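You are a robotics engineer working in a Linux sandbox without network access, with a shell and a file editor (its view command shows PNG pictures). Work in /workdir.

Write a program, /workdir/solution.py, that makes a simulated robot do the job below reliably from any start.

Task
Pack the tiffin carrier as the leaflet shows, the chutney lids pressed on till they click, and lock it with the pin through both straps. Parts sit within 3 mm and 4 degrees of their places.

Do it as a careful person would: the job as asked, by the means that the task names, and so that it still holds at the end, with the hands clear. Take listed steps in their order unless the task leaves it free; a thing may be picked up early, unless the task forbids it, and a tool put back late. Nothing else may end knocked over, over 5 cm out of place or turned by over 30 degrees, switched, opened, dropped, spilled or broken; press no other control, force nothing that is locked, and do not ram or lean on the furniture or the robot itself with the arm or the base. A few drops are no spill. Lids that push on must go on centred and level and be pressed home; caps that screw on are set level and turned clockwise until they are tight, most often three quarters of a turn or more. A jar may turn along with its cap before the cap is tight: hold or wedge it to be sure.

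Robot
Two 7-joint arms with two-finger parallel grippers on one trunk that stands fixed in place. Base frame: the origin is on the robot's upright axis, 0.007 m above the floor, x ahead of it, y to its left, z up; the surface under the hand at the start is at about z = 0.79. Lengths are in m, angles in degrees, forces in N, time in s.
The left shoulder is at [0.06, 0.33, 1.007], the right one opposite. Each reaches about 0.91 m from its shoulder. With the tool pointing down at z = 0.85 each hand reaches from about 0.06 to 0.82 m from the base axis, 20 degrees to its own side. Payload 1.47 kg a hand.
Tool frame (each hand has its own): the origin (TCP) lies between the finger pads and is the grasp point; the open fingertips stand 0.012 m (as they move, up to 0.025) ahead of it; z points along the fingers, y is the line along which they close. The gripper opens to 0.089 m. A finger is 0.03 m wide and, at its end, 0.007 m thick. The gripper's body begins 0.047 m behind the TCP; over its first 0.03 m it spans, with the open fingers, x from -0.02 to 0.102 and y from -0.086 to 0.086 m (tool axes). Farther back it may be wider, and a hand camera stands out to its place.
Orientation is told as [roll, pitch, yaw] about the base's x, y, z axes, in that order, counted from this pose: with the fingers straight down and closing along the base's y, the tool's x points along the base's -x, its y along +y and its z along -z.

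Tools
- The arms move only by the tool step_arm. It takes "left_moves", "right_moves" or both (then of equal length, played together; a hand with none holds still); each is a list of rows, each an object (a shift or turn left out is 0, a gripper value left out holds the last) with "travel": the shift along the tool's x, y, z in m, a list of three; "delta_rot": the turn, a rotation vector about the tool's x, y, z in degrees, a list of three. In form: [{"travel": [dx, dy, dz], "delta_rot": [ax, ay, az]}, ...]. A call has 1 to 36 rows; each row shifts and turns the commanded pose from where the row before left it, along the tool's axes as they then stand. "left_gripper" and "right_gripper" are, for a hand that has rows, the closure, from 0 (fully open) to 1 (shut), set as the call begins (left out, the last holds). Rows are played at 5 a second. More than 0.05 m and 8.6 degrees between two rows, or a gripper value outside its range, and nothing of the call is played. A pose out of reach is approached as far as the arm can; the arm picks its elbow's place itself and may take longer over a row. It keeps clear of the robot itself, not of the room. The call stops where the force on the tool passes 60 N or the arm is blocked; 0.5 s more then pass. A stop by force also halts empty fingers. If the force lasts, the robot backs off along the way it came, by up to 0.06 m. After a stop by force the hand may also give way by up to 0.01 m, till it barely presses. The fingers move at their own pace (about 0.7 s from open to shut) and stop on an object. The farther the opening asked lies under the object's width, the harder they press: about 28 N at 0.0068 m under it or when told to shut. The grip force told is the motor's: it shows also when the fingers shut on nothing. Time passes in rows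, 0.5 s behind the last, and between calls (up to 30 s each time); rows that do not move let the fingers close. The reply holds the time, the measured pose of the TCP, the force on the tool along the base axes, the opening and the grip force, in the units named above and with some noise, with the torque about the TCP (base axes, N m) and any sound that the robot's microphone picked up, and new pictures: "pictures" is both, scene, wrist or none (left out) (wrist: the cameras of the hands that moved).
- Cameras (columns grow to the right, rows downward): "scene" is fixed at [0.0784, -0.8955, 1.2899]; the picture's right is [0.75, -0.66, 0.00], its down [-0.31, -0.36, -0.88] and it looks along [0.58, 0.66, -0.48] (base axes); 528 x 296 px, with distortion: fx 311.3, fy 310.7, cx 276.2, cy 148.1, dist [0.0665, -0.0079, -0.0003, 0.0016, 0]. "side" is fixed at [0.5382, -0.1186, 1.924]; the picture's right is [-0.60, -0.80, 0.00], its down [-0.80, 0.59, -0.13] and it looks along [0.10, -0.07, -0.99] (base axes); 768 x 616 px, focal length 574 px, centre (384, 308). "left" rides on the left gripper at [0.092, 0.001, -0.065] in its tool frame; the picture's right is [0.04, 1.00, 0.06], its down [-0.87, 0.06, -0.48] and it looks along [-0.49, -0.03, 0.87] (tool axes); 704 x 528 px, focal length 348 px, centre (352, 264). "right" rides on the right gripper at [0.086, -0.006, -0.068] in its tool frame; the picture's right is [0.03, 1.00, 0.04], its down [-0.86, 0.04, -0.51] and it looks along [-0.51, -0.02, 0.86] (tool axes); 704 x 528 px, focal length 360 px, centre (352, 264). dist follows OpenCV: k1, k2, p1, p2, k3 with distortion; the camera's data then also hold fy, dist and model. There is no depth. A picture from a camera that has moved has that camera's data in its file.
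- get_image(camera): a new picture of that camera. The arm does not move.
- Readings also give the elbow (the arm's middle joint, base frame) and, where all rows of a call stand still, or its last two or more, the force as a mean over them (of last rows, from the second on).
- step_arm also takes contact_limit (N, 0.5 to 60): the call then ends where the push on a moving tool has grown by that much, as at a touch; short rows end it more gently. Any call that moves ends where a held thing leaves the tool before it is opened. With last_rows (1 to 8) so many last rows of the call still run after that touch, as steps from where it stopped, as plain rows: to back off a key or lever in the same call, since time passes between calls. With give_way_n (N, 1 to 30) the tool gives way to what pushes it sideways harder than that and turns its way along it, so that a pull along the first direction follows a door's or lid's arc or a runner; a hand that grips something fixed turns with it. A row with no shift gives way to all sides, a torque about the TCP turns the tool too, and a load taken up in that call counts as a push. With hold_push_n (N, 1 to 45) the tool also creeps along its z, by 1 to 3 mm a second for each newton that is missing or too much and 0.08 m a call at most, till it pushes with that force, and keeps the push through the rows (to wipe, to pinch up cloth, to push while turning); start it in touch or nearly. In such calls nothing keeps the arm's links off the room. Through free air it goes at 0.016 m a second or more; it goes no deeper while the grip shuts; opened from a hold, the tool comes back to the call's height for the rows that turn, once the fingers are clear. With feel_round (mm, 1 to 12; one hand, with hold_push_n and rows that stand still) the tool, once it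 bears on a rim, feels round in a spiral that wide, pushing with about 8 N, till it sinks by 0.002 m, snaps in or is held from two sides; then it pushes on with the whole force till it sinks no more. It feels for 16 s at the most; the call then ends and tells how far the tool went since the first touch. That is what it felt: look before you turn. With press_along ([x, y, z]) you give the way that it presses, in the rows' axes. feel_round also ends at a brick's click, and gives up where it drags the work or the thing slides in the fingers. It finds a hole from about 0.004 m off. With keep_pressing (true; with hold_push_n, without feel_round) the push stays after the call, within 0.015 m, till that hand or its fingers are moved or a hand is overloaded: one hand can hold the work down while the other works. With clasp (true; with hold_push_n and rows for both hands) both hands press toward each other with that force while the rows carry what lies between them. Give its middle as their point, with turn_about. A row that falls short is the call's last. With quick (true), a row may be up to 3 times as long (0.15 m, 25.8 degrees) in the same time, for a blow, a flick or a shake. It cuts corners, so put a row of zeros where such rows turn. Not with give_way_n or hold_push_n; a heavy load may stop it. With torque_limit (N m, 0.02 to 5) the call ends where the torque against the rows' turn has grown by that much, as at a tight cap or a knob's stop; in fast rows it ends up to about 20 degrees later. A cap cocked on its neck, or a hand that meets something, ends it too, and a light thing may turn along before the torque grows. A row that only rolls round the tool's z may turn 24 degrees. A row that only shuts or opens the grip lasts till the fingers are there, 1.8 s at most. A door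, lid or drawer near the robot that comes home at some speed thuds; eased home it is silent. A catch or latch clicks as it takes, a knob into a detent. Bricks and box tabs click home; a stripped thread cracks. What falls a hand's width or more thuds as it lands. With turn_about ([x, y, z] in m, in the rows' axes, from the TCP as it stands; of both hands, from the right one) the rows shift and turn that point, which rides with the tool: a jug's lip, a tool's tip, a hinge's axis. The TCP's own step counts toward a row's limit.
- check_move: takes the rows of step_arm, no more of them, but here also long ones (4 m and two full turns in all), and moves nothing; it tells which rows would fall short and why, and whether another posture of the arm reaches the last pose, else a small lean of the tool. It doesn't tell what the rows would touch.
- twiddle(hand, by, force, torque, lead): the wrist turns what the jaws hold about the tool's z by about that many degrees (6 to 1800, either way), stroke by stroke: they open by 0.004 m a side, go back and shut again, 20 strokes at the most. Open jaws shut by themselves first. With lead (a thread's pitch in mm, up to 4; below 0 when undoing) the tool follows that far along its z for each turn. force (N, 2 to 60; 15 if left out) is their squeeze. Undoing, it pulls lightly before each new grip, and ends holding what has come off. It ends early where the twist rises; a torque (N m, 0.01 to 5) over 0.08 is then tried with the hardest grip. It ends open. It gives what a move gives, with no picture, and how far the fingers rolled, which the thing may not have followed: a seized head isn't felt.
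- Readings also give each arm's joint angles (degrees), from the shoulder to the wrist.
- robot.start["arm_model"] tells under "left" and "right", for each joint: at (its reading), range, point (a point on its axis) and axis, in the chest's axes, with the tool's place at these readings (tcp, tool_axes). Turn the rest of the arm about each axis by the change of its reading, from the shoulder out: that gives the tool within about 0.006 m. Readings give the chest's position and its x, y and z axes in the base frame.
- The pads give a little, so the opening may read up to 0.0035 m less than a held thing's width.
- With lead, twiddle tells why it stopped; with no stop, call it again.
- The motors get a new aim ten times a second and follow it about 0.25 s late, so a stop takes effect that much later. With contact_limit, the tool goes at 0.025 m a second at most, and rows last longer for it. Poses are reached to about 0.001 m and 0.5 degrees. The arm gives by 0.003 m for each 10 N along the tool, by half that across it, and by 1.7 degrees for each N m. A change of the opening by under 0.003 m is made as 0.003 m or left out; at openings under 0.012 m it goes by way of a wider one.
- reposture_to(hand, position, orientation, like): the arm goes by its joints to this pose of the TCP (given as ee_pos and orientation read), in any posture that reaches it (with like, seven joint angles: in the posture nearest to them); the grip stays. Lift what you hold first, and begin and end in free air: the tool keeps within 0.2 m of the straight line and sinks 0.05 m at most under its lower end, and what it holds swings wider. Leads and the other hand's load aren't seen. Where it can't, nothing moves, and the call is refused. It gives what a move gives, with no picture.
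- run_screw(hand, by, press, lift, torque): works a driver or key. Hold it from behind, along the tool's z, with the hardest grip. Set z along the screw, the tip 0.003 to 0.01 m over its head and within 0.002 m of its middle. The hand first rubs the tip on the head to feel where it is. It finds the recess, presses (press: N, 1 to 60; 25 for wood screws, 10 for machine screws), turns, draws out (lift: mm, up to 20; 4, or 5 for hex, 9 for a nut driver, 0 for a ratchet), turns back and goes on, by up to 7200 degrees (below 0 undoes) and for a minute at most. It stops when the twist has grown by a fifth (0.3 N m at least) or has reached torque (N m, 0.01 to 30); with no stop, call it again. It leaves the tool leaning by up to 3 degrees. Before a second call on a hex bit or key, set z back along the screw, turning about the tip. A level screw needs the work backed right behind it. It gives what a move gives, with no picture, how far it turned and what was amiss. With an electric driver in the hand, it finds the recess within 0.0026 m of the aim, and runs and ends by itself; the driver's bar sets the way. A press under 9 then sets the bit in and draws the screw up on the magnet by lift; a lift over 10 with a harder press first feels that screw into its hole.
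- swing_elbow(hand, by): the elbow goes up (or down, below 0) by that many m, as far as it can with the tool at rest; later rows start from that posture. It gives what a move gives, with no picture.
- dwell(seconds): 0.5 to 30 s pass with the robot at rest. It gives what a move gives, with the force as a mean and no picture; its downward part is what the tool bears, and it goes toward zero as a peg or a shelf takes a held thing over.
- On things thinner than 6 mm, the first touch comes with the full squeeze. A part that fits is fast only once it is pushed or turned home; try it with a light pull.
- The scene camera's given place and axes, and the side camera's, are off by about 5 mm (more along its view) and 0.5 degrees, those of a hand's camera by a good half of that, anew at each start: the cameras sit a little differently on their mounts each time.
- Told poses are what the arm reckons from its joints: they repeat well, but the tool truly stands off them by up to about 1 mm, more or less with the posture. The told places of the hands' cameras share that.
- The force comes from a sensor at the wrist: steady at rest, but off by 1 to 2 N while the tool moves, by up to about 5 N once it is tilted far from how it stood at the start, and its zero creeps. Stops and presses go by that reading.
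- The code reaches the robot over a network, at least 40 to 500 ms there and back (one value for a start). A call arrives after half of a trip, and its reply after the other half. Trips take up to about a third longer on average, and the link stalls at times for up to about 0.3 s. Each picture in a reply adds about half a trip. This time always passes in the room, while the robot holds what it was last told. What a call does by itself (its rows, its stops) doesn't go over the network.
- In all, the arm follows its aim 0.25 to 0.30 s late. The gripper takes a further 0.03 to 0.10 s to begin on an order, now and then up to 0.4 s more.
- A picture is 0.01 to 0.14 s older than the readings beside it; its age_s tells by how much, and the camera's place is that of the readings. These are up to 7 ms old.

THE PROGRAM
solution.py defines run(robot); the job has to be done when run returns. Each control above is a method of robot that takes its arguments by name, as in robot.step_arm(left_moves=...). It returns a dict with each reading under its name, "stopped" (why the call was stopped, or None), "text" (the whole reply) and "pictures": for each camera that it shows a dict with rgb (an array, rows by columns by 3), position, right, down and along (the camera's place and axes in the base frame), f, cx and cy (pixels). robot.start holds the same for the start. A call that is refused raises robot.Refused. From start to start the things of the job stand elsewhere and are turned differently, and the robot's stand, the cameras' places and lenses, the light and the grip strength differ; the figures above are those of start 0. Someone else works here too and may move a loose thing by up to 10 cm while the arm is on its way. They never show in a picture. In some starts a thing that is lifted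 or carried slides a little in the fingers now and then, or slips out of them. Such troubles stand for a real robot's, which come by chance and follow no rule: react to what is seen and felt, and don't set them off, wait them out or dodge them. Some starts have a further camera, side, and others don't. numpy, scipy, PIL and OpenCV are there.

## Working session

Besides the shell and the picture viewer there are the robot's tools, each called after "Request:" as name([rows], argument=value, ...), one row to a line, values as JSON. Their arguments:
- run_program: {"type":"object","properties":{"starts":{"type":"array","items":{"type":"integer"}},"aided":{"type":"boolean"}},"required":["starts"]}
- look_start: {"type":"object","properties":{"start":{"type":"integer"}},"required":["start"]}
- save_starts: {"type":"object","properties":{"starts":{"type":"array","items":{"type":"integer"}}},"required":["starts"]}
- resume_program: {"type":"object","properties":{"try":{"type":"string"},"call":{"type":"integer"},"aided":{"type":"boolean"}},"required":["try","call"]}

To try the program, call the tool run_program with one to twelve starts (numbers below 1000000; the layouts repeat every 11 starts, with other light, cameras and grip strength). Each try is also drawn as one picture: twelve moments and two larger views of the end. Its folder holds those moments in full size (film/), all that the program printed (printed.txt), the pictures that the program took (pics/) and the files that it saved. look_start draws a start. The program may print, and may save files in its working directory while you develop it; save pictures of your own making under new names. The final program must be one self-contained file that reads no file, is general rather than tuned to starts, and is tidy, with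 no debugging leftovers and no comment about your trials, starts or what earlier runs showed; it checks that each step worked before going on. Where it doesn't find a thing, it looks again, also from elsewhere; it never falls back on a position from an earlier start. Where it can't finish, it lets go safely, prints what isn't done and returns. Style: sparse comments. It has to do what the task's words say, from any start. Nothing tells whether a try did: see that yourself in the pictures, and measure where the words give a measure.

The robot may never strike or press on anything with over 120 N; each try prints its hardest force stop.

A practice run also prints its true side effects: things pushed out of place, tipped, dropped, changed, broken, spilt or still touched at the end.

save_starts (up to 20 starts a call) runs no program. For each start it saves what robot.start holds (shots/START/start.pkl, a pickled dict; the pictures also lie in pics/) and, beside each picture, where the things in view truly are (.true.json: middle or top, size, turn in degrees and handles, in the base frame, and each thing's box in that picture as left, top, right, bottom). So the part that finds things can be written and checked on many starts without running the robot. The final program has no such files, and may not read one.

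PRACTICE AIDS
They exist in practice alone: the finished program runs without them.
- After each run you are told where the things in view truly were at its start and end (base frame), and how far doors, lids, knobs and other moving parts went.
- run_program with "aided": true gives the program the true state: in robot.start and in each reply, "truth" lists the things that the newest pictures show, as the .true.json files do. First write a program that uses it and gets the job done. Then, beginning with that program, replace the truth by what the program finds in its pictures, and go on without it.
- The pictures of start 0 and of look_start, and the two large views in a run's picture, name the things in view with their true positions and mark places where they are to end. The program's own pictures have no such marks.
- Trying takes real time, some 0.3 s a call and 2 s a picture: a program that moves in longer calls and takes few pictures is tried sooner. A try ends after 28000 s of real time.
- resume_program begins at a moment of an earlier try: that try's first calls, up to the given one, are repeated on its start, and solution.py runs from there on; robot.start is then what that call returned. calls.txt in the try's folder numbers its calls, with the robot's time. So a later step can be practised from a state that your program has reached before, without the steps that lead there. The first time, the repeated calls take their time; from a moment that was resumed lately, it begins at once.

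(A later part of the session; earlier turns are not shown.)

```bash
cd /workdir && cat src/a_geom.py src/b_view.py src/c_things.py
```

```text
"""Packs and locks a tiffin carrier with two arms, guided by the hand cameras and by touch."""
import collections
import contextlib
import copy
import functools
import itertools
import math

import cv2
import numpy as np
from scipy import ndimage
from scipy.spatial.transform import Rotation

MM = 0.001
X, Y, UP = np.eye(3)
FLAT = np.array([1.0, 1.0, 0.0])
DOWN = np.diag([-1.0, 1.0, -1.0])
OPEN = 0.0889
# The gripper's body, the camera and the wrist as boxes in the tool frame.
HAND_BOXES = list(np.array([((-25, -50, -77), (25, 50, -47)), ((62, -32, -110), (118, 32, -48)), ((-38, -52, -150), (38, 52, -77)),
                            ((-55, -20, -125), (75, 20, -82)), ((-45, -45, -290), (45, 45, -150))]) * MM)


def norm(v):
    return np.linalg.norm(v, axis=-1)


def unit(v):
    return v / np.maximum(norm(v), 1e-12)[..., None]


def turn(vector):
    return Rotation.from_rotvec(np.array(vector, float), degrees=True).as_matrix()


def turn_of(R):
    return Rotation.from_matrix(R).as_rotvec(degrees=True)


def heading(angle):
    a = np.radians(angle)
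    return np.stack([np.cos(a), np.sin(a), 0 * a], -1)


def bearing(v):
    return math.degrees(math.atan2(v[1], v[0]))


def wrap(angle, period=360):
    return (angle + period / 2) % period - period / 2


def swing(a, b):
    """The shortest rotation vector that takes direction a to direction b."""
    axis = np.cross(a, b)
    return unit(axis) * math.degrees(math.atan2(norm(axis), a @ b))


def hand_axes(facing, lean=0.0, side=0.0):
    """Tool axes with the camera toward `facing`; a lean swings the fingertips that way."""
    return turn(UP * (facing + 180)) @ DOWN @ turn(X * side) @ turn(Y * lean)


def tip_length(width):
    """How far the fingertips stand ahead of the TCP."""
    return math.sqrt(0.055 ** 2 - (width / 2 - 0.009) ** 2) - 0.030


def finger_boxes(width):
    """The fingers as (low corner, high corner) boxes in the tool frame."""
    steps = [(15, 7, 0, 38), (8, 13, 7, 44), (13, 13, 38, 70), (9, 44, 69, 95)]
    steps += [(9, up - 27, up, up + 5) for up in range(44, 69, 5)]
    boxes = []
    for half, thick, near, far in steps:
        for side in (-1, 1):
            ys = sorted((side * width / 2, side * (width / 2 + thick * MM)))
            tip = tip_length(width)
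            boxes.append(np.array([[-half * MM, ys[0], tip - far * MM], [half * MM, ys[1], tip - near * MM]]))
    return boxes


def corners(box):
    return np.array(list(itertools.product(*np.transpose(box))))


@functools.lru_cache(maxsize=None)
def hand_points(width_mm, spacing):
    """Points on the hand in the tool frame, and the least gap that each must keep."""
    points, gaps = [], []
    for k, box in enumerate(finger_boxes(width_mm * MM) + HAND_BOXES):
        step = spacing * (1 if k < 19 else 2)
        grid = np.meshgrid(*(np.linspace(a, b, 2 + int((b - a) / step)) for a, b in box.T))
        cloud = np.stack(grid, -1).reshape(-1, 3)
        points.append(cloud[((cloud == box[0])[:, :2].any(1)) | (cloud == box[1]).any(1)])
        gaps.append(np.full(len(points[-1]), 0.5 * MM if k < 4 else 2.5 * MM))
    return np.concatenate(points), np.concatenate(gaps)


def warmth(rgb):
    return np.log((rgb[..., 0] + 8) / (rgb[..., 2] + 8))


def redness(rgb):
    return np.clip(np.log((rgb[..., 0] + 8) / (rgb[..., 1] + 8)) * 2.5 - 0.6, 0, 1)


def greenness(rgb):
    over_blue = np.log((rgb[..., 1] + 8) / (rgb[..., 2] + 8))
    over_red = np.log((rgb[..., 1] + 8) / (rgb[..., 0] + 8))
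    return np.clip(np.minimum(over_blue * 3 - 0.7, over_red * 8 + 1), 0, 1)


def sample(image, uv):
    flat = uv.reshape(-1, uv.shape[-2], 2).astype(np.float32)
    out = cv2.remap(image, flat[..., 0], flat[..., 1], cv2.INTER_LINEAR)
    return out.reshape(uv.shape[:-1] + image.shape[2:])


class Lens:
    """What is learnt about one hand camera: how the table looks in it and how far its told pose is off."""

    def __init__(self):
        # The shift and turn on its bracket, then the shift of the whole hand.
        self.error = np.zeros(9)
        self.table, self.light = -0.4, 105.0

    def learn_table(self, views):
        pixels = np.concatenate([v.rgb[::6, ::6].reshape(-1, 3) for v in views])
        bluish = (pixels[:, 2] > pixels[:, 0] + 6) & (pixels[:, 2] > 55) & (pixels[:, 0] < 150)
        if bluish.any():
            self.table, self.light = float(np.median(warmth(pixels[bluish]))), float(np.median(pixels[bluish, 2]))

    def solid(self, rgb):
        """1 where a colour is not the table's, its shadow's or its mirror image's."""
        return np.clip((warmth(rgb) - self.table - 0.14) / 0.22, 0, 1)

    def dark(self, rgb):
        return np.clip((0.68 - np.maximum(rgb[..., 1], rgb[..., 2]) / self.light) / 0.25, 0, 1)


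class View:
    def __init__(self, picture, lens, p, R, width):
        rgb = picture['rgb']
        self.f = picture['f']
        self.centre = np.array([picture['cx'], picture['cy']]) - 0.5
        if 'dist' in picture:
            K = np.array([[self.f, 0, self.centre[0]], [0, self.f, self.centre[1]], [0, 0, 1]])
            told = K + np.diag([0, picture['fy'] - self.f, 0])
            rgb = cv2.undistort(rgb, told, np.array(picture['dist'], float), None, K)
        self.rgb = cv2.GaussianBlur(rgb.astype(np.float32), (0, 0), 0.7)
        self.told_eye = np.array(picture['position'], float)
        self.told_axes = np.array([picture['right'], picture['down'], picture['along']], float).T
        self.lens, self.told_p, self.R, self.width = lens, p - lens.error[6:], R, width
        self.refresh()

    def refresh(self):
        shift, spin, offset = self.lens.error.reshape(3, 3)
        self.p, self.eye = self.told_p + offset, self.told_eye + self.told_axes @ shift + offset
        self.axes = self.told_axes @ turn(np.degrees(spin))
        self.clear = np.zeros(self.rgb.shape[:2], np.float32)
        self.clear[2:-2, 2:-2] = 1
        for box in finger_boxes(self.width):
            self.paint(self.clear, corners(box) @ self.R.T + self.p, 0, 6 if self.lens.error.any() else 22)

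    def project(self, points):
        local = (points - self.eye) @ self.axes
        return self.centre + self.f * local[..., :2] / np.maximum(local[..., 2:], 0.01)

    def ray(self, uv):
        uv = (np.asarray(uv, float) - self.centre) / self.f
        return np.concatenate([uv, np.ones_like(uv[..., :1])], -1) @ self.axes.T

    def lift(self, point, z):
        """Where the sight line through a point passes the height z."""
        return self.eye + (point - self.eye) * (z - self.eye[2]) / (point[..., 2:] - self.eye[2])

    def paint(self, image, points, value, grow=0):
        hull = cv2.convexHull(np.clip(self.project(points), -9000, 9000).round().astype(np.int32))
        cv2.fillConvexPoly(image, hull, value)
        if grow:
            cv2.polylines(image, [hull], True, value, 2 * grow)

    def hide(self, thing):
        self.paint(self.clear, thing.outline_points(), 0, 4)

    def cue(self, name):
        """The colour mix that falls across such an edge, and the test for its inner side."""
        return {
            'solid': ((1, 0, -math.exp(self.lens.table - 0.1)), self.lens.solid),
            'red': ((1, -1.1, 0), redness),
            'green': ((0, 1, -1.1), greenness),
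            'dark': ((-0.33, -0.33, -0.33), self.lens.dark),
            'on leaf': ((0, -0.25, 1), lambda rgb: (1 - greenness(rgb)) * (1 - self.lens.dark(rgb))),
        }[name]

    def differ(self, inner, outer, cue):
        a, b = sample(self.rgb, inner), sample(self.rgb, outer)
        if cue in ('any', 'bright'):
            return np.clip((norm(a - b) - 4) / 25, 0, 1)
        inside = self.cue(cue)[1]
        return inside(a) - inside(b)

    def edges(self, uv, normal, reach, cue):
        """Along each normal, the offset of the best edge within reach and how good it is."""
        t = np.arange(-math.ceil(reach) - 4, math.ceil(reach) + 4.1, 0.5)
        rgb = sample(self.rgb, uv[:, None] + t[:, None] * normal[:, None])
        fall = -ndimage.gaussian_filter1d(rgb, 1.6, axis=1, order=1) * 2
        if cue in ('any', 'bright', 'dim'):
            strength, quality, clear = {'any': norm(fall) / 1.7, 'bright': fall.mean(-1), 'dim': -fall.mean(-1)}[cue], 1.0, 6
        else:
            mix, inside = self.cue(cue)
            strength, level, clear = fall @ np.array(mix), inside(rgb), 1.5
            quality = np.clip(np.maximum(np.roll(level, 3, 1), np.roll(level, 6, 1)) - np.roll(level, -7, 1), 0, 1)
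        before, after = np.roll(strength, 1, 1), np.roll(strength, -1, 1)
        peak = (strength > before) & (strength >= after) & (strength > 0.6) & (abs(t) <= reach)
        score = peak * quality * strength / (abs(strength) + clear)
        at = np.arange(len(uv)), np.argmax(score * np.exp(-0.6 * (t / reach) ** 2), 1)
        bend = np.minimum(before[at] - 2 * strength[at] + after[at], -1e-6)
        return t[at[1]] + np.clip(0.25 * (before[at] - after[at]) / bend, -0.5, 0.5), score[at]


class Grid:
    """A map of the space in front of the robot; rows run along x."""

    def __init__(self, cell, low=(0.2, -0.95), high=(1.2, 0.95)):
        self.cell, self.low = cell, np.array(low)
        self.xy = np.stack(np.meshgrid(*(np.arange(a, b, cell) for a, b in zip(low, high)), indexing='ij'), -1)

    def points(self, z):
        return np.concatenate([self.xy, np.full(self.xy.shape[:2] + (1,), z)], -1)

    def read(self, image, points):
        index = np.clip(np.round((points[..., :2] - self.low) / self.cell), 0, np.array(image.shape) - 1).astype(int)
        return image[index[..., 0], index[..., 1]]


def disc_peaks(views, cue, radii, z, grid, least):
    """Level discs at height z in the views taken together, as (centre, radius, score), best first."""
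    maps = np.zeros((3,) + grid.xy.shape[:2], np.float32)
    for view in views:
        uv = view.project(grid.points(z))
        level = cv2.GaussianBlur(sample(view.cue(cue)[1](view.rgb), uv), (0, 0), 0.9)
        seen = cv2.erode((sample(view.clear, uv) > 0.99).astype(np.float32), np.ones((3, 3)))
        maps += np.array([*np.gradient(level), np.ones_like(seen)]) * seen
    scores = []
    for r in np.array(radii) / grid.cell:
        dx, dy = np.mgrid[-int(r + 3):int(r + 4), -int(r + 3):int(r + 4)]
        ring = np.clip(1.3 - abs(np.hypot(dx, dy) - r), 0, 1)
        gx, gy, seen = (cv2.filter2D(m, -1, ring * k / ring.sum()) for m, k in zip(maps, (dx / r, dy / r, 1)))
        scores.append(-(gx + gy) / np.maximum(seen, 0.7) / 0.29)
    best, which = np.max(scores, 0), np.argmax(scores, 0)
    peaks = np.argwhere((best > least) & (best == cv2.dilate(best, np.ones((15, 15)))))
    return sorted(((np.r_[grid.xy[i, j], z], radii[which[i, j]], best[i, j]) for i, j in peaks), key=lambda d: -d[2])


def rings_in(views, radii, z):
    """Level rings that several views agree on, as (centre, radius, support), best first."""
    found = [disc_peaks([v], 'solid', radii, z, Grid(2.5 * MM), 0.5) for v in views]
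    guesses = []
    for a, b in itertools.combinations(range(len(views)), 2):
        for (ca, _, _), (cb, _, _) in itertools.product(found[a], found[b]):
            drift = views[a].lift(ca, z + 1) - views[b].lift(cb, z + 1) - (ca - cb)
            rise = -(ca - cb) @ drift / max(drift @ drift, 1e-9)
            if norm(drift) < 0.2 or abs(rise) > 0.25 or norm(ca - cb + rise * drift) > 0.02:
                continue
            centre = (views[a].lift(ca, z + rise) + views[b].lift(cb, z + rise)) / 2
            same = [((k, i), r * (1 - rise / (v.eye[2] - z)), score) for k, v in enumerate(views)
                    for i, (c, r, score) in enumerate(found[k]) if norm(v.lift(c, z + rise) - centre) < 0.012]
            radius = np.median([r for _, r, _ in same])
            same = [m for m in same if abs(m[1] - radius) < 1.5 * MM + 0.03 * radius]
            if len(same) > 1:
                guesses.append((sum(m[2] for m in same), centre, radius, {m[0] for m in same}))
    rings, used = [], set()
    for support, centre, radius, members in sorted(guesses, key=lambda g: -g[0]):
        if not members & used and all(norm(centre - c) > 0.02 for c, _, _ in rings):
            used |= members
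            rings.append((centre, radius, support))
    return rings


# Outlines of the round parts: (radius, height) in mm at scale 1.
PROFILE = {
    'ring': [(59, 0)],
    'tin': [(59.45, 44.3)],
    'lid': [(59.45, 5)],
    'frame': [(59.15, 7.2)],
    'pot': [(20.9, 23.9)],
    'cap': [(24.4, 0.7), (24.6, 8), (24.35, 10.1)],
    'dish': [(81.7, 17.8)],
    'idli': [(20.5, 4.2), (22, 9.3), (21.85, 12.1), (20.5, 13.8)],
}
STRAP_IN, STRAP_OUT, STRAP_HALF, STRAP_TOP = 61, 64, 11.3, 110.3
HOLE_HEIGHT = 98
HANDLE_HEIGHT, CAP_TOP = 39.5, 10.7
PIN_HEAD, PIN_TIP = 13, 158
LEAF = 3.7
# The edges of a wide open finger as the hand's camera sees them: from, to and outward, in the tool frame.
FINGER_EDGES = np.array([((15.45, 51.85, -3), (15.45, 51.85, 9), (1, 1, 0)), ((14.9, 47.8, 10.4), (14.9, 50.5, 10.4), (1, 0, 1)),
                         ((-12, 44.25, 10.15), (11, 44.25, 10.15), (0, -1, 1)),
                         ((-14.75, 44.65, -22), (-14.75, 44.65, 7), (-1, -1, 0))])
# The room that they take: rings (inner radius, outer radius, top) and boxes (from x, to x, half width, top).
RINGS = {
    'tin': [(56, 59, 44.5), (51, 59, 7.5)],
    'lid': [(-59, 59, 6), (-35, 35, 10)],
    'frame': [(-59, 59, 7.2)],
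    'pot': [(-21.5, 21.5, 24)],
    'cap': [(-25, 25, 10.7)],
    'dish': [(66.5, 82, 7), (69.5, 82, 11), (72.5, 82, 19.3)],
    'idli': [(-22, 22, 15), (-17, 17, 19.7)],
}
BOXES = {
    'lid': [(-35, 35, 7, 46)],
    'frame': [(STRAP_IN, STRAP_OUT, STRAP_HALF, STRAP_TOP), (-STRAP_OUT, -STRAP_IN, STRAP_HALF, STRAP_TOP)],
    'pin': [(-PIN_TIP, 0, 3.5, 3.5), (-PIN_HEAD, PIN_HEAD, 7, 7)],
}


def lathe_outline(profile, eye):
    """The silhouette of a turned shape as points, tangents and outward directions."""
    r, z = np.transpose(profile)
    out = heading(np.arange(0, 360, np.clip(norm(eye - UP * z[0]) / r[0], 1.5, 5)))
    spread = (r - (out @ eye)[:, None]) / np.maximum(eye[2] - z, 1)
    k = spread.argmax(1)
    return out * r[k, None] + UP * z[k, None], np.cross(UP, out), out


def line_outline(a, b, out, count):
    points = a + (b - a) * ((np.arange(count) + 0.5) / count)[:, None]
    return points, np.tile(b - a, (count, 1)), np.tile(out, (count, 1))


def rod_outlines(a, b, radius, eye, count):
    out = unit(np.cross(b - a, eye - a))
    return [line_outline(a + k * radius * out, b + k * radius * out, k * out, count) for k in (-1, 1)]


def box_outlines(box, eye, spacing):
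    """The edges of an upright box that are seen against the background, its foot left out."""
    lines = []
    for axis, i, j in itertools.product(range(3), (0, 1), (0, 1)):
        u, v = (axis + 1) % 3, (axis + 2) % 3
        ends, out = np.array(box, float), np.zeros(3)
        ends[:, u], ends[:, v], out[u], out[v] = box[i][u], box[j][v], 2 * i - 1, 2 * j - 1
        facing = (eye - ends[0]) * out > 0
        if facing[u] != facing[v] and out[2] >= 0:
            lines.append(line_outline(*ends, out, 1 + int(norm(ends[1] - ends[0]) / spacing)))
    return lines


def hull_of(kind):
    """Points all round a part, in its own axes."""
    points = [heading(np.arange(0, 360, 15)) * r + UP * z for _, r, top in RINGS.get(kind, []) for z in (0, top)]
    for a, b, half, top in BOXES.get(kind, []):
        low = -top if kind == 'pin' else 0
        points.append(list(itertools.product(np.linspace(a, b, 2 + (b - a) // 15), (-half, half), (low, top / 2, top))))
    return np.concatenate(points + [np.zeros((1, 3))])


def outside(a, b):
    return np.hypot(np.maximum(a, 0), np.maximum(b, 0)) + np.minimum(np.maximum(a, b), 0)


def joined(lines):
    return [np.concatenate(part) for part in zip(*lines)]


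class Thing:
    """A part with its pose: p is the middle of its foot."""

    def __init__(self, kind, p, scale, yaw=0.0, cue='solid'):
        self.kind, self.p, self.scale, self.cue = kind, np.array(p, float), scale, cue
        self.R = turn(UP * yaw)
        self.name = cue + ' pot' if kind == 'pot' else kind
        self.filled, self.packed = 0.0, False
        self.hull = hull_of(kind) * scale * MM

    @property
    def yaw(self):
        return bearing(self.R[:, 0])

    def world(self, points):
        return self.p + np.asarray(points, float) @ self.R.T * self.scale * MM

    def local(self, points):
        return (points - self.p) @ self.R / (self.scale * MM)

    def outline_points(self):
        return self.hull @ self.R.T + self.p

    def distance(self, points):
        """From points to the thing, taken as solid all the way down."""
        x, y, z = np.moveaxis(self.local(points), -1, 0)
        r = np.hypot(x, y)
        pieces = [(np.maximum(a - r, r - b), z - top) for a, b, top in RINGS.get(self.kind, [])]
        pieces += [(outside(np.maximum(a - x, x - b), abs(y) - half), z - top) for a, b, half, top in BOXES.get(self.kind, [])]
        return np.min([outside(*piece) for piece in pieces], 0) * self.scale * MM

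    def footprint_distance(self, points):
        if self.kind == 'pin':
            return self.distance(points)
        return norm((points - self.p) * FLAT) - norm(self.hull * FLAT).max()

    def outlines(self, view):
        eye = self.local(view.eye)
        if self.kind == 'fingers':
            return [(joined([line_outline(*edge * [1, side, 1], 8) for edge in FINGER_EDGES for side in (-1, 1)]), 'dim')]
        if self.kind == 'pin':
            head = rod_outlines(-X * PIN_HEAD, X * PIN_HEAD, 6.5, eye, 14)
            head += [line_outline(k * X * PIN_HEAD + z - 2 * Y, k * X * PIN_HEAD + z + 2 * Y, k * X, 5)
                     for k in (1,) for z in [UP * 6 * np.sign(PIN_HEAD - k * eye[0])]]
            return [(joined(head), 'dark'), (joined(rod_outlines(-X * 18, X * (12 - PIN_TIP), 3.2, eye, 40)), self.cue)]
        parts = [(lathe_outline(PROFILE[self.kind], eye), self.cue)]
        if self.kind == 'tin' and self.cue == 'any':
            outer, inner, floor = (lathe_outline([ring], eye) for ring in ((59, 45), (56, 45), (52.5, 4)))
            open_to_view = norm((floor[0] + (eye - floor[0]) * 41 / (eye[2] - 4)) * FLAT) < 55
            parts = [(joined([outer, inner, [part[open_to_view] for part in floor]]), 'any')]
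        if self.kind == 'lid':
            ends = [UP * HANDLE_HEIGHT + k * X * 19 for k in (-1, 1)]
            parts.append((joined(rod_outlines(*ends, 6.5, eye, 14)), 'dark'))
        if self.kind == 'frame':
            straps = [line for a, b, half, top in BOXES['frame']
                      for line in box_outlines([[a, -half, max(25, self.filled + 2)], [b, half, top]], eye, 2)]
            # Only their inner faces can be told from the table by colour; the outer ones mirror it.
            parts = parts * (not self.filled) + [(joined(straps), 'solid' if self.filled and norm(eye[:2]) < 60 else 'any')]
        return parts

    def traced(self, view):
        """Each outline as points, their normals in the picture, the px per m across them, and its cue."""
        for (points, tangent, out), cue in self.outlines(view):
            points = self.world(points)
            across = unit(np.cross(tangent @ self.R.T, points - view.eye))
            across *= np.sign(np.sum(across * (out @ self.R.T), 1))[:, None]
            normal = across @ view.axes[:, :2]
            gain = view.f / np.maximum((points - view.eye) @ view.axes[:, 2], 0.01) / np.maximum(norm(normal), 0.01)
            yield points, unit(normal), across * gain[:, None], cue

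    def contrast(self, views, shifts=np.zeros((1, 3)), which=slice(None)):
        """How well the outlines match the views with the thing shifted by each of these."""
        total, count = 0.0, 0.0
        for view in views:
            for points, normal, gain, cue in list(self.traced(view))[which]:
                uv, gap = view.project(points + shifts[:, None]), normal * np.maximum(1.8, 1.3 * MM * norm(gain))[:, None]
                seen = sample(view.clear, uv) > 0.99
                total, count = total + np.sum(seen * view.differ(uv - gap, uv + gap, cue), 1), count + seen.sum(1)
        return total / np.maximum(count, 35)

    def seek(self, views, span, reluctance=3):
        """Jumps to the best match within `span` mm, sideways."""
        shifts = Grid(1.5 * MM, [-span * MM] * 2, [span * MM] * 2).points(0).reshape(-1, 3)
        shifts = shifts[norm(shifts) <= span * MM]
        self.p = self.p + shifts[np.argmax(self.contrast(views, shifts) - reluctance * norm(shifts))]

    def spin(self, views, yaws):
        """Takes the turn at which its handle, straps or shaft match best; returns the match."""
        scores = []
        for yaw in yaws:
            self.R = turn(UP * yaw)
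            scores.append(self.contrast(views, which=slice(-1, None))[0])
        self.R = turn(UP * yaws[np.argmax(scores)])
        return max(scores)

    def measure(self, view, reach):
        """Outline points in view, px per m across the outline, px to the edge found, its quality."""
        rows = [np.zeros((0, 8))]
        for points, normal, gain, cue in self.traced(view):
            uv = view.project(points)
            seen = (sample(view.clear, uv) > 0.99) | (self.kind == 'fingers')
            if seen.any():
                span = max(2.0, reach * np.median(norm(gain[seen])))
                rows.append(np.c_[(points[seen], gain[seen]) + view.edges(uv[seen], normal[seen], span, cue)])
        rows = np.concatenate(rows)
        return rows[:, :3], rows[:, 3:6], rows[:, 6], rows[:, 7]

    def fit(self, views, reach, shift=(20, 20, 0), twist=(0, 0, 0), about=None):
        """Fits the pose to the views and returns the share of the outline found.

        It may change by about `shift` mm and `twist` degrees, along the axes and round the point of `about`.
        """
        sigma, total = np.r_[np.multiply(shift, MM), np.radians(twist)] / 2, np.zeros(6)
        pivot, axes = about or (self.p, np.eye(3))
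        for span in np.r_[np.geomspace(reach, 1.2, 5), 1.2]:
            points, gain, offset, quality = map(np.concatenate, zip(*(self.measure(v, span * MM) for v in views)))
            if len(points) < 15:
                return 0.0
            step = robust_solve(np.c_[gain @ axes, np.cross(points - pivot, gain) @ axes], offset, quality, sigma, -total,
                                0.7 + span * MM * np.median(norm(gain)) / 3)
            spin, total = turn(np.degrees(axes @ step[3:])), total + step
            self.p, self.R = pivot + axes @ step[:3] + spin @ (self.p - pivot), spin @ self.R
            pivot = pivot + axes @ step[:3]
        return float(np.mean((quality > 0.25) & (abs(offset) < 1 + 0.4 * MM * norm(gain))))


def robust_solve(J, offset, quality, sigma, pull, tolerance):
    """Least squares with outliers damped; the prior draws the answer to `pull` within `sigma`."""
    x = np.zeros(len(sigma))
    A = J * sigma
    for width in np.geomspace(max(tolerance, 1.5 * np.median(abs(offset))), tolerance, 6):
        w = quality / (1 + ((offset - A @ x) / width) ** 2) ** 2
        x = np.linalg.solve(A.T @ (A * w[:, None]) + np.eye(len(x)), A.T @ (w * offset) + pull / np.maximum(sigma, 1e-12))
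    return x * sigma


def calibrate(views, rings):
    """Adjusts the rings and the cameras' errors till all the views agree, also with the open fingers in them."""
    lenses = list({id(v.lens): v.lens for v in views}.values())
    base = 9 * len(lenses)
    spread = np.r_[np.array([2.5, 2.5, 5]) * MM, [0.005] * 3, [MM] * 3] / 4
    sigma = np.r_[np.tile(spread, len(lenses)), np.tile([0.02, 0.02, 0.02, 0.2], len(rings))]
    for reach in (14, 9, 5, 3, 2, 1.5):
        rows = []
        for view in views:
            fingers = Thing('fingers', view.p, 1)
            fingers.R = view.R
            for k, thing in enumerate(rings + [fingers] * (view.width > OPEN - 0.5 * MM and reach < 4)):
                points, gain, offset, quality = thing.measure(view, reach * MM)
                J, i = np.zeros((len(points), len(sigma))), 9 * lenses.index(view.lens)
                J[:, i:i + 6] = -np.c_[gain @ view.axes, np.cross(points - view.eye, gain) @ view.axes]
                if thing is not fingers:
                    J[:, i + 6:i + 9] = -gain
                    J[:, base + 4 * k:base + 4 * k + 4] = np.c_[gain, np.sum(gain * (points - thing.p), 1) / thing.scale]
                rows.append(np.c_[J, offset, quality])
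        rows = np.concatenate(rows)
        pull = np.r_[-np.concatenate([lens.error for lens in lenses]), np.zeros(4 * len(rings))]
        step = robust_solve(rows[:, :-2], rows[:, -2], rows[:, -1], sigma, pull, 0.7 + reach / 4)
        for lens, change in zip(lenses, step[:base].reshape(-1, 9)):
            lens.error += change
        for ring, change in zip(rings, step[base:].reshape(-1, 4)):
            ring.p, ring.scale = ring.p + change[:3], ring.scale + change[3]
        for view in views:
            view.refresh()
```

```bash
cd /workdir && cat src/d_arm.py src/e_scene.py src/f_plan.py
```

```text
class Snag(Exception):
    """A step did not go as planned; it may be tried again after a fresh look."""


def facing_and_tilt(R):
    tilt = swing(-UP, R[:, 2])
    return bearing(turn(-tilt) @ R[:, 0]), tilt


class Arm:
    def __init__(self, robot, readings, name):
        self.robot, self.readings, self.name = robot, readings, name
        self.side = 1 if name == 'left' else -1
        self.shoulder = np.array(readings['chest position']) + [0.06, 0.33 * self.side, 0]
        self.lens = Lens()
        self.load, self.hold, self.gripped, self.origin = None, None, None, None
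        self.heard = ''
        self.view = None
        self.aim = self.p, self.R

    @property
    def p(self):
        return self.readings[self.name + '_ee_pos'] + self.lens.error[6:]

    @property
    def R(self):
        return Rotation.from_euler('xyz', self.readings[self.name + '_orientation'], degrees=True).as_matrix() @ DOWN

    @property
    def width(self):
        return self.readings[self.name + '_gripper_width']

    @property
    def squeeze(self):
        return self.readings[self.name + '_grasp_force']

    @property
    def force(self):
        return np.array(self.readings.get(self.name + '_mean force') or self.readings[self.name + '_wrist_force'], float)

    @property
    def moment(self):
        return np.array(self.readings[self.name + '_moment'], float)

    @property
    def holding(self):
        return bool(self.load) and self.width > 0.5 * self.gripped[0] and self.squeeze > 0.3 * self.gripped[1]

    @property
    def clicked(self):
        return 'snap' in self.heard or 'click' in self.heard

    def slack(self, p, R):
        """How far a pose lies inside the arm's reach."""
        wrist = p - 0.247 * R[:, 2] - self.shoulder
        along = wrist @ R[:, 2]
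        return 0.649 - np.hypot(along, np.sqrt(np.maximum(norm(wrist) ** 2 - along ** 2, 0)) - 0.076)

    def azimuth(self, p, R):
        return bearing(p - 0.247 * R[:, 2] - self.shoulder)

    def twist(self, p, R):
        """The turn of the last joint from its middle; it cannot pass 180."""
        return wrap(facing_and_tilt(R)[0] - self.azimuth(p, R))

    def within_reach(self, p, R):
        for _ in range(40):
            short = 0.008 - self.slack(p, R)
            if short < 0.5 * MM:
                break
            p = p - short * heading(self.azimuth(p, R))
        return p

    def line(self, start, goal, step=0.04, angle=8.0):
        """Poses along a straight line, turning the way that the last joint allows."""
        (a, b), tilts = ([self.azimuth(*e) + self.twist(*e) for e in (start, goal)],
                         [facing_and_tilt(e[1])[1] for e in (start, goal)])
        sweep = 1.1 * abs(b - a) + norm(tilts[1] - tilts[0])
        count = max(1, math.ceil(norm(goal[0] - start[0]) / step), math.ceil(sweep / angle))
        return [(start[0] + (goal[0] - start[0]) * f, turn(tilts[0] + (tilts[1] - tilts[0]) * f) @ hand_axes(a + (b - a) * f))
                for f in np.arange(1, count + 1) / count]

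    def note(self, reply):
        self.readings.pop(self.name + '_mean force', None)
        self.readings.update(reply)
        self.heard += str(reply.get('heard') or '')
        if self.load:
            self.load.p, self.load.R = self.p + self.R @ self.hold[0], self.R @ self.hold[1]

    def take(self, thing):
        """From now on the thing rides with the tool, as it stands now."""
        if thing is not self.load:
            self.gripped, self.origin = (self.width, self.squeeze), (thing.p, thing.R)
        self.load, self.hold = thing, (self.R.T @ (thing.p - self.p), self.R.T @ thing.R)

    def putting(self, p, R, rise=0.0):
        """The tool pose that puts the load at this pose, or `rise` above it."""
        axes = R @ self.hold[1].T
        return p - axes @ self.hold[0] + UP * rise, axes

    def play(self, poses, width=None, rest=0, pressing=False, **options):
        """Moves through the poses; returns why it stopped early, or None."""
        (p, R), rows, stopped = self.aim, [], None
        for p1, R1 in poses:
            count = max(1, math.ceil(norm(p1 - p) / 0.049), math.ceil(norm(turn_of(R.T @ R1)) / 8.5))
            shift, spin = (p1 - p) / count, turn_of(R.T @ R1) / count
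            for _ in range(count):
                rows.append({'travel': (R.T @ shift).tolist(), 'delta_rot': spin.tolist()})
                p, R = p + shift, R @ turn(spin)
        rows += [{'travel': [0, 0, 0]}] * rest
        if width is not None:
            options[self.name + '_gripper'] = float(np.clip(1 - width / OPEN, 0, 1))
        while rows and not stopped:
            self.note(self.robot.step_arm(**{self.name + '_moves': rows[:36]}, **options))
            rows, stopped = rows[36:], self.readings['stopped']
        # Rows add to the pose last commanded, which the readings only hint at.
        trust = 1 if stopped else 0 if pressing else 0.25 if norm(self.p - p) < 3 * MM else 1
        self.aim = p + trust * (self.p - p), turn(trust * turn_of(self.R @ R.T)) @ R
        if self.load and not self.holding:
            raise Snag('the %s slipped out of the fingers' % self.load.kind)
        if poses and 'left the tool' in (stopped or ''):
            gaps = [norm(p - self.p) + norm(turn_of(R @ self.R.T)) / 300 for p, R in poses]
            return self.play(poses[np.argmin(gaps):], width, rest, pressing, **options)
        return stopped

    def go(self, p, R=None, step=0.04, **options):
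        return self.play(self.line(self.aim, (p, self.aim[1] if R is None else R), step), **options)

    def shift(self, by, **options):
        return self.go(self.aim[0] + by, **options)

    def grip(self, width):
        self.play([], width, rest=1)

    def look(self):
        self.play([], rest=1, pictures='wrist')
        self.view = View(self.readings['pictures'][self.name], self.lens, self.p, self.R, self.width)
        return self.view

    def chain(self, angles):
        """The tool's pose and the joints' points and axes at these joint angles."""
        model, chest = self.robot.start['arm_model'][self.name], self.robot.start['chest position']
        R, shift, points, axes = np.array(self.robot.start['chest axes'], float).T, np.array(chest, float), [], []
        for point, axis, change in zip(np.array(model['point']), unit(np.array(model['axis'])), angles - model['at']):
            points.append(R @ point + shift)
            axes.append(R @ axis)
            R = R @ turn(axis * change)
            shift = points[-1] - R @ point
        return R @ model['tcp'] + shift, R @ np.transpose(model['tool_axes']), np.array(points), np.array(axes)

    def unwind(self, p, R):
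        """Goes to a pose with the elbow up and the last joint near its middle."""
        angles = np.array([0, 0, 0, 90, 0, 70, 0.0])
        angles[0] = self.azimuth(p, R) * np.sign(self.chain(angles)[3][0, 2])
        for _ in range(80):
            p1, R1, points, axes = self.chain(angles)
            J = np.vstack([np.cross(axes, p1 - points).T, 0.3 * axes.T])
            miss = np.r_[p - p1, 0.3 * np.radians(turn_of(R @ R1.T))]
            change = np.degrees(J.T @ np.linalg.solve(J @ J.T + 1e-4 * np.eye(6), miss))
            angles += change / max(1, abs(change).max() / 10)
        orientation = Rotation.from_matrix(R @ DOWN).as_euler('xyz', degrees=True)
        self.note(self.robot.reposture_to(hand=self.name, position=p.tolist(), orientation=orientation.tolist(),
                                          like=angles.tolist()))
        self.aim = self.p, self.R


def carrier_rings(views):
    """The rims of the tins, lid and frame, known by having one size and lying on two levels."""
    rings = [Thing('ring', centre, radius / (59 * MM)) for centre, radius, _ in
             rings_in(views, np.arange(42, 104, 2.0) * MM, 0.78)]
    rings = max(([b for b in rings if abs(b.scale / a.scale - 1) < 0.05 and abs(b.p[2] - a.p[2]) < 0.075]
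                 for a in rings), key=len, default=[])
    if len(rings) < 2:
        raise Snag('the tins are not to be seen')
    calibrate(views, rings)
    return rings


class Scene:
    """The table, the parts on it and whatever else stands in the way."""

    def __init__(self):
        self.z, self.scale, self.things = None, None, []
        self.grid = Grid(0.01)
        self.inland, self.room = np.zeros(self.grid.xy.shape[:2]), None

    def gauge(self, rings):
        """Takes the table's height and the parts' size from the rims."""
        def explained(rim):
            drops = [(rim.p[2] - r.p[2]) / (rim.scale * MM) for r in rings]
            high = [(r, PROFILE['tin'][0][1]) for r, d in zip(rings, drops) if abs(d) < 6]
            low = [(r, 6.1) for r, d in zip(rings, drops) if abs(d - 38.2) < 7]
            return [m for m in high + low if abs(m[0].scale / rim.scale - 1) < 0.025] if low else []

        rims = max(map(explained, rings), key=len)
        if not rims:
            raise Snag('the tins are not to be seen')
        self.scale = np.mean([r.scale for r, _ in rims]) * 59 / 59.38
        self.z = np.mean([r.p[2] - h * self.scale * MM for r, h in rims])

    def all(self, kind):
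        return [t for t in self.things if t.kind == kind]

    def spot(self, views, kind, cue='solid', height=0.0):
        """Things of a round kind that stand `height` above the table, best first."""
        radius, top = max(PROFILE[kind])
        mm = self.scale * MM
        found = []
        for centre, _, _ in disc_peaks(views, cue, [radius * mm], self.z + (height + top) * mm, Grid(2 * MM), 0.3)[:8]:
            thing = Thing(kind, centre - UP * top * mm, self.scale, cue=cue)
            if kind in ('lid', 'frame') and thing.spin(views, np.arange(-180, 0, 2.0)) < 0.45:
                continue
            share = thing.fit(views, 4, twist=(0, 0, 10 * (kind in BOXES)))
            if share > 0.5:
                found.append((share + thing.contrast(views)[0], thing))
        return [thing for _, thing in sorted(found, key=lambda f: -f[0])]

    def spot_pin(self, views):
        grid, z = Grid(2 * MM), self.z + 6 * self.scale * MM
        dark, seen = 0.0, 0.0
        for view in views:
            uv = view.project(grid.points(z))
            dark, seen = dark + sample(view.lens.dark(view.rgb) * view.clear, uv), seen + sample(view.clear, uv)
        dark /= np.maximum(seen, 1)
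        blob = cv2.GaussianBlur(dark, (0, 0), 3 * self.scale) - cv2.GaussianBlur(dark, (0, 0), 9 * self.scale)
        blob *= self.grid.read(self.inland, grid.xy) > 0.01
        found = []
        for i, j in sorted(np.argwhere((blob > 0.15) & (blob == cv2.dilate(blob, np.ones((15, 15))))),
                           key=lambda at: -blob[tuple(at)])[:4]:
            pin = Thing('pin', np.r_[grid.xy[i, j], z], self.scale)
            near = sorted(views, key=lambda v: norm(v.eye - pin.p) - sample(v.clear, v.project(pin.p[None]))[0])[:3]
            pin.spin(near, np.arange(0, 360, 1.5))
            pin.seek(near, 5)
            pin.R = pin.R @ turn(-Y)
            pin.fit(near, 4, twist=(0, 0, 10))
            found.append((min(pin.contrast(near, which=slice(k, k + 1))[0] for k in (0, 1)), pin))
        return [pin for match, pin in sorted(found, key=lambda f: -f[0]) if match > 0.25]

    def map_table(self, views):
        """How far each cell lies inside the table's edge."""
        bare, seen = 0.0, 0.0
        for view in views:
            uv = view.project(self.grid.points(self.z))
            lit = view.rgb[..., 2] > 0.4 * view.lens.light
            bare += sample((1 - view.lens.solid(view.rgb)) * lit * view.clear, uv)
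            seen += sample(view.clear, uv)
        labels, _ = ndimage.label(ndimage.binary_opening(bare > 0.7 * np.maximum(seen, 1), iterations=2))
        cells = np.argwhere(labels == 1 + np.argmax(np.bincount(labels.ravel(), minlength=2)[1:]))
        top = (self.inland > 0).astype(np.uint8)
        cv2.fillConvexPoly(top, cv2.convexHull(cells[:, ::-1].astype(np.int32)), 1)
        self.inland = (ndimage.distance_transform_edt(top) - ndimage.distance_transform_edt(1 - top)) * self.grid.cell

    def map_obstacles(self, views):
        """The distance, from any point, to things on the table that are not parts of the job."""
        cells = np.array([self.grid.points(self.z + h) for h in np.arange(0, 0.275, self.grid.cell)])
        odd, plain, places = [], [], [view.project(cells) for view in views]
        for view in views:
            pixels = np.moveaxis(np.mgrid[:view.rgb.shape[0], :view.rgb.shape[1]][::-1], 0, -1)
            judged = view.clear * (self.grid.read(self.inland, view.lift(view.eye + view.ray(pixels), self.z)) > 0.021)
            mask = ((view.lens.solid(view.rgb) > 0.6) | (warmth(view.rgb) < 1.6 * view.lens.table - 0.3)) * judged
            for thing in self.things:
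                view.paint(mask, thing.outline_points(), 0, 7)
            odd.append(cv2.dilate(cv2.medianBlur(mask, 3), np.ones((9, 9))))
            plain.append(judged * (1 - odd[-1]))
        strange, bare = (sum(map(sample, masks, places)) for masks in (odd, plain))
        possible = strange + 0.5 > 3.5 * bare
        standing = np.minimum.accumulate(possible) & (strange[0] > 0.9)
        # Polished walls mirror the table, so of some things only the top is seen.
        for mask, uv in zip(odd, places):
            for u, v in np.unique(uv[standing] // 4, axis=0).astype(int) * 4:
                cv2.circle(mask, (u, v), 14, 0, -1)
        taken = standing | (possible & (sum(map(sample, odd, places)) > 1.9))
        for k in range(1, len(taken)):
            taken[k] |= taken[k - 1] & (bare[k] < 0.5)
        taken = np.pad(np.maximum.accumulate(taken[::-1])[::-1], ((0, 12), (0, 0), (0, 0)))
        taken[0, -1, -1] = True
        self.room = (ndimage.distance_transform_edt(~taken) - 1.0) * self.grid.cell

    def clearance(self, points, ignore=()):
        """From points to the nearest thing, the table left out."""
        index = np.concatenate([points[..., 2:] - self.z, points[..., :2] - self.grid.low], -1) / self.grid.cell
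        gap = ndimage.map_coordinates(self.room, np.moveaxis(index, -1, 0), order=1, mode='nearest')
        for thing in self.things:
            if thing not in ignore:
                near = norm(points - thing.p) < norm(thing.hull).max() + 0.05
                gap[near] = np.minimum(gap[near], thing.distance(points[near]))
        return gap

    def take_stock(self, views, wanted, known):
        """Finds the loose parts anew, so many of each name; `known` things are kept as they are."""
        self.things = list(known)
        self.map_table(views)
        for name, count in wanted.items():
            found = self.spot_pin(views) if name == 'pin' else self.spot(views, *name.split()[::-1])
            rims = [(t.p, max(PROFILE[t.kind])[0] * t.scale * MM) for t in self.things if t.kind != 'pin']
            found = [t for t in found if all(norm((t.p - p) * FLAT) > r for p, r in rims)]
            if name == 'idli':
                found = self.spot(views, name, 'on leaf', LEAF) + found
            self.things += [t for t in found if self.grid.read(self.inland, t.p) > -0.04][:count]
        self.map_obstacles(views)


Grasp = collections.namedtuple('Grasp', 'p R width cost')
# Per kind, in mm: how much wider than the thing the fingers stand when they come, and when they leave.
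SPARE = {'tin': (18, 12), 'frame': (20, 14), 'lid': (24, 16), 'pin': (13, 13), 'pot': (12, 5), 'cap': (12, 5), 'idli': (7, 4)}


def grasps_of(thing):
    """Ways to hold a thing, as tool poses in its axes."""
    mm, kind = thing.scale * MM, thing.kind
    width = {'tin': 3 * mm + 2 * MM, 'frame': 3 * mm, 'lid': 13 * mm, 'pin': 12.5 * mm,
             'pot': 43 * mm, 'cap': 49.5 * mm, 'idli': 43.7 * mm}[kind]
    if kind == 'tin':
        ways = [(0, 0, 0, Y * k * (57.5 * mm - 0.8 * MM) + UP * (44.5 * mm - 11 * MM), 11) for k in (-1, 1)]
    elif kind == 'frame':
        ways = [(facing, 0, 0, X * k * 62.5 * mm + UP * (STRAP_TOP * mm - 16 * MM), 16) for k in (-1, 1) for facing in (-90, 90)]
    elif kind == 'lid':
        ways = [(0, side, 0, UP * HANDLE_HEIGHT * mm, 12) for side in (0, -12, 12, -24, 24, -36, 36)]
    elif kind == 'pin':
        ways = [(facing, side, 0, X * max(2 * MM, 17 * MM - PIN_HEAD * mm), None)
                for facing in (180, 0) for side in range(-18, 19, 3)]
    else:
        shifts = (0, -3, 3, -6, 6, -9, 9) if kind == 'idli' else (0, -6, 6)
        ways = [(0, 0, shift, UP * {'pot': 20, 'cap': 7, 'idli': 10.5}[kind] * mm, None) for shift in shifts]
    grasps, leans = [], (0, 7, 14, 21, 29, 37, 45, -7, -14, -21, -29, -37) + (3.5, 10.5, 17.5) * (kind == 'idli')
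    for (facing, side, shift, centre, depth), lean in itertools.product(ways, leans):
        R = hand_axes(facing, lean, side)
        centre = centre + R[:, 0] * shift * MM
        if depth is None:
            lowest = {'pot': 8 * MM, 'cap': 2 * MM, 'idli': 2.5 * MM, 'pin': 0.8 * MM - 6 * mm}[kind]
            corner = 15 * MM * abs(R[2, 0]) + (width / 2 + 7 * MM) * abs(R[2, 1])
            depth = (centre[2] - corner - lowest) / -R[2, 2] / MM
        if depth > 1:
            cost = (abs(lean) + 1.5 * abs(side)) / 45 + abs(shift) / 25 + max(0, 5 - depth) / 4 * (kind == 'pin')
            grasps.append(Grasp(centre + R[:, 2] * (depth * MM - tip_length(width)), R, width, cost))
    return sorted(grasps, key=lambda g: g.cost)


def alike(kind, p, R):
    """The poses that are as good as this one, the part being symmetric."""
    step = {'lid': 180, 'frame': 360, 'pin': 360, 'idli': 5}.get(kind, 10)
    return [(p, R @ turn(UP * yaw)) for yaw in range(0, 360, step)]


class Planner:
    def __init__(self, scene):
        self.scene = scene

    def gap(self, p, R, width, ignore=(), spacing=7 * MM):
        points, least = hand_points(round(width / MM), spacing)
        points = points @ R.T + p
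        above = points[least > MM, 2].min() - self.scene.z - 5 * MM
        return min(above, np.min(self.scene.clearance(points, ignore) - least))

    def best_pose(self, arm, thing, grasp, poses, spare, rise, floor=-math.inf):
        """Of these poses of the thing, the one that suits the arm and the grasp best, and its merit up to 2."""
        options = []
        for pose in poses:
            p, R = pose[0] + pose[1] @ grasp.p, pose[1] @ grasp.R
            slack = min(arm.slack(p, R), arm.slack(p + UP * rise, R))
            if slack > 8 * MM and abs(arm.twist(p, R)) < 158:
                options.append((min(slack / 0.05, 1) - max(0, abs(arm.twist(p, R)) - 60) / 400, p, R, pose))
        best = floor, None
        for ease, p, R, pose in sorted(options, key=lambda o: -o[0]):
            if ease + 1 <= best[0]:
                break
            gap = self.gap(p, R, grasp.width + spare * MM, [thing])
            merit = ease + 1 - 3 * math.exp(-gap / (3 * MM))
            if gap > -1.5 * MM and merit > best[0]:
                best = merit, pose
        return best

    def choose(self, arms, thing, goals, rise):
        """The arm, grasp and the thing's poses for taking it to one of the goals, or None."""
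        best, plan = -math.inf, None
        come, leave = SPARE[thing.kind]
        starts, tall = alike(thing.kind, thing.p, thing.R), min(thing.hull[:, 2].max(), 0.035) + 0.01
        for grasp, arm in itertools.product(grasps_of(thing), arms):
            need = best + grasp.cost + 0.02
            there, start = self.best_pose(arm, thing, grasp, starts, leave if thing.packed else come, tall, need - 2)
            if start:
                here, goal = self.best_pose(arm, thing, grasp, goals, leave, rise, need - there)
                if goal:
                    best, plan = there + here - grasp.cost, (arm, grasp, start, goal)
        return plan

    def route(self, arm, p, R, width):
        """Poses from where the arm is to a goal, as low as keeps the hand and its load clear."""
        body = hand_points(round(max(width, arm.width) / MM), 14 * MM)[0]
        if arm.load:
            body = np.r_[body, (arm.load.outline_points() - arm.p) @ arm.R]
        start, goal = (arm.p, arm.R), (p, R)

        def margin(stops):
            poses = [start] + [q for a, b in zip(stops, stops[1:]) for q in arm.line(a, b, 0.015, 6)]
            clouds = np.array([body @ R1.T + arm.within_reach(p1, R1) for p1, R1 in poses])
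            gaps = self.scene.clearance(clouds, [arm.load]).min(1)
            way = np.r_[0, np.cumsum(norm(np.diff(clouds, axis=0) * FLAT).mean(1))]
            return np.min(gaps - np.minimum(0.022, np.minimum(gaps[0] + way / 2, gaps[-1] + (way[-1] - way) / 2)))

        best = -math.inf, None
        low = max(arm.p[2], p[2])
        if norm((p - arm.p) * FLAT) > 0.05:
            low = max(low, self.scene.z + 0.06 * self.scene.scale - min((body @ Q[2]).min() for Q in (arm.R, R)))
        for back, z in itertools.product((0, 0.1, 0.2), np.arange(low, max(low, self.scene.z + 0.42) + 0.01, 0.025)):
            over = [(arm.within_reach(q * FLAT + UP * z, Q), Q) for q, Q in (start, goal)]
            aside = [(q - heading(arm.azimuth(q, Q)) * min(back, norm((q - arm.shoulder) * FLAT) - 0.36), Q) for q, Q in over]
            stops = [start, over[0]] + aside * (back > 0) + [over[1], goal]
            found = margin(stops)
            if found > best[0] + MM:
                best = found, stops
            if best[0] > -2 * MM:
                break
        if best[0] < -0.024:
            raise Snag('the way is not clear')
        pace = (0.03, 7) if arm.load else (0.045, 8.3)
        poses = []
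        for a, b in zip(best[1], best[1][1:]):
            if norm(a[0] - b[0]) > 0.1 * MM or not np.allclose(a[1], b[1]):
                leg = [(arm.within_reach(*q), q[1]) for q in arm.line(a, b, *pace)]
                poses += leg + leg[-1:]
        return poses + [goal]

    def viewpoint(self, arm, points, axes, direction, distance, keep_from=None):
        """A tool pose, with one of these axes, from which the camera sees the points along about that direction."""
        last = copy.copy(arm.view)
        last.width = arm.width
        last.refresh()
        carried = (arm.load.outline_points() - arm.p) @ arm.R if arm.load else np.zeros((1, 3))
        last.paint(last.clear, carried @ last.R.T + last.p, 0, 5)
        clear = cv2.blur(last.clear, (41, 41), borderType=cv2.BORDER_CONSTANT) ** 2
        pixels = np.array(list(itertools.product(np.linspace(0.18, 0.82, 7), np.linspace(0.15, 0.75, 6)))) * clear.shape[::-1]
        rays = np.tile(unit(last.ray(pixels)) @ last.R, (3, 1))
        far = np.repeat([1, 1.25, 1.6], len(pixels))
        options = []
        for R in axes:
            ps = points.mean(0) - ((last.eye - last.p) @ last.R + rays * far[:, None] * distance) @ R.T
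            seen = sample(clear, last.project((points - ps[:, None]) @ R @ last.R.T + last.p)).mean(1)
            merit = (5 * seen - 1.5 * norm(rays @ R.T - direction) - 0.8 * far - 1.5 * norm(ps - arm.p)
                     - norm(turn_of(R @ arm.R.T)) / 200)
            options += [(m, p, R) for m, p, slack in zip(merit, ps, arm.slack(ps, R)) if slack > 0.012]
        for _, p, R in sorted(options, key=lambda o: -o[0]):
            cloud = np.r_[hand_points(round(arm.width / MM), 14 * MM)[0], carried] @ R.T + p
            if (abs(arm.twist(p, R)) < 162 and cloud[:, 2].min() > self.scene.z + 0.02
                    and self.scene.clearance(cloud, [arm.load]).min() > 0.018
                    and (keep_from is None or norm(cloud[::3, None] - keep_from[::3]).min() > 0.05)):
                return p, R
        raise Snag('there is no place to look from')

    def free_poses(self, arms, thing, avoid):
        """Handy poses in which to put a thing down on the table, away from the point `avoid`."""
        scene = self.scene
        cells = scene.grid.points(scene.z + 2 * MM)
        room = np.min([scene.inland, scene.room[0], norm((cells - avoid) * FLAT) - STRAP_OUT * scene.scale * MM - 0.01]
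                      + [other.footprint_distance(cells) for other in scene.things if other is not thing], 0)
        reaches = [np.maximum(norm((cells - a.shoulder) * FLAT), 0.6) for a in arms]
        far = np.min([r + max(0, norm((thing.p - a.shoulder) * FLAT) - 0.74) for r, a in zip(reaches, arms)], 0)
        far += 0.15 * norm(cells - thing.p) + (reaches[-1] if thing.kind == 'pin' else 0)
        poses = []
        for yaw in range(0, 360, 30):
            R = turn(UP * yaw) @ thing.R
            spare = np.min([scene.grid.read(room, cells + point) for point in np.unique(thing.hull * FLAT, axis=0) @ R.T], 0)
            cost = np.where(spare > 0.014, far - np.minimum(spare, 0.035), np.inf)
            for _ in range(3):
                if np.isfinite(cost.min()):
                    spot = cells[np.unravel_index(cost.argmin(), cost.shape)]
                    poses.append((spot * FLAT + UP * thing.p[2], R))
                    cost[norm(cells - spot) < 0.1] = np.inf
        return poses

    def work_site(self, arms, frame):
        """Where the frame should stand for both hands to reach it, its turn there, and what is in the way."""
        scene, radius = self.scene, STRAP_OUT * self.scene.scale * MM
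        cells = scene.grid.points(scene.z)
        fixed = np.min([scene.room[0]] + [dish.footprint_distance(cells) for dish in scene.all('dish')], 0)
        loose = [t for t in scene.things if t.kind not in ('frame', 'dish') and not t.packed]
        blocks = np.array([t.footprint_distance(cells) < radius + 0.016 for t in loose])
        far = np.max([norm((cells - a.shoulder) * FLAT) for a in arms], 0)
        cost = (np.maximum(far - 0.57, 0) / 0.07) ** 2 + blocks.sum(0) + np.maximum(0.16 - scene.room[9], 0) / 0.04
        cost += np.maximum(radius + 0.035 - scene.inland, 0) / 0.03
        cost[(scene.inland < radius + 0.012) | (fixed < radius + 0.015)] = np.inf
        at = np.unravel_index(cost.argmin(), cost.shape)

        def pin_room(yaw):
            lane = cells[at] + (np.linspace(0, 240, 20)[:, None] * heading(yaw) + UP * HOLE_HEIGHT) * scene.scale * MM
            return min(scene.clearance(lane, scene.things).min(), 0.08) - abs(yaw + 90) / 3000

        return cells[at], max(range(-130, -49, 10), key=pin_room), [t for t, b in zip(loose, blocks) if b[at]]
```

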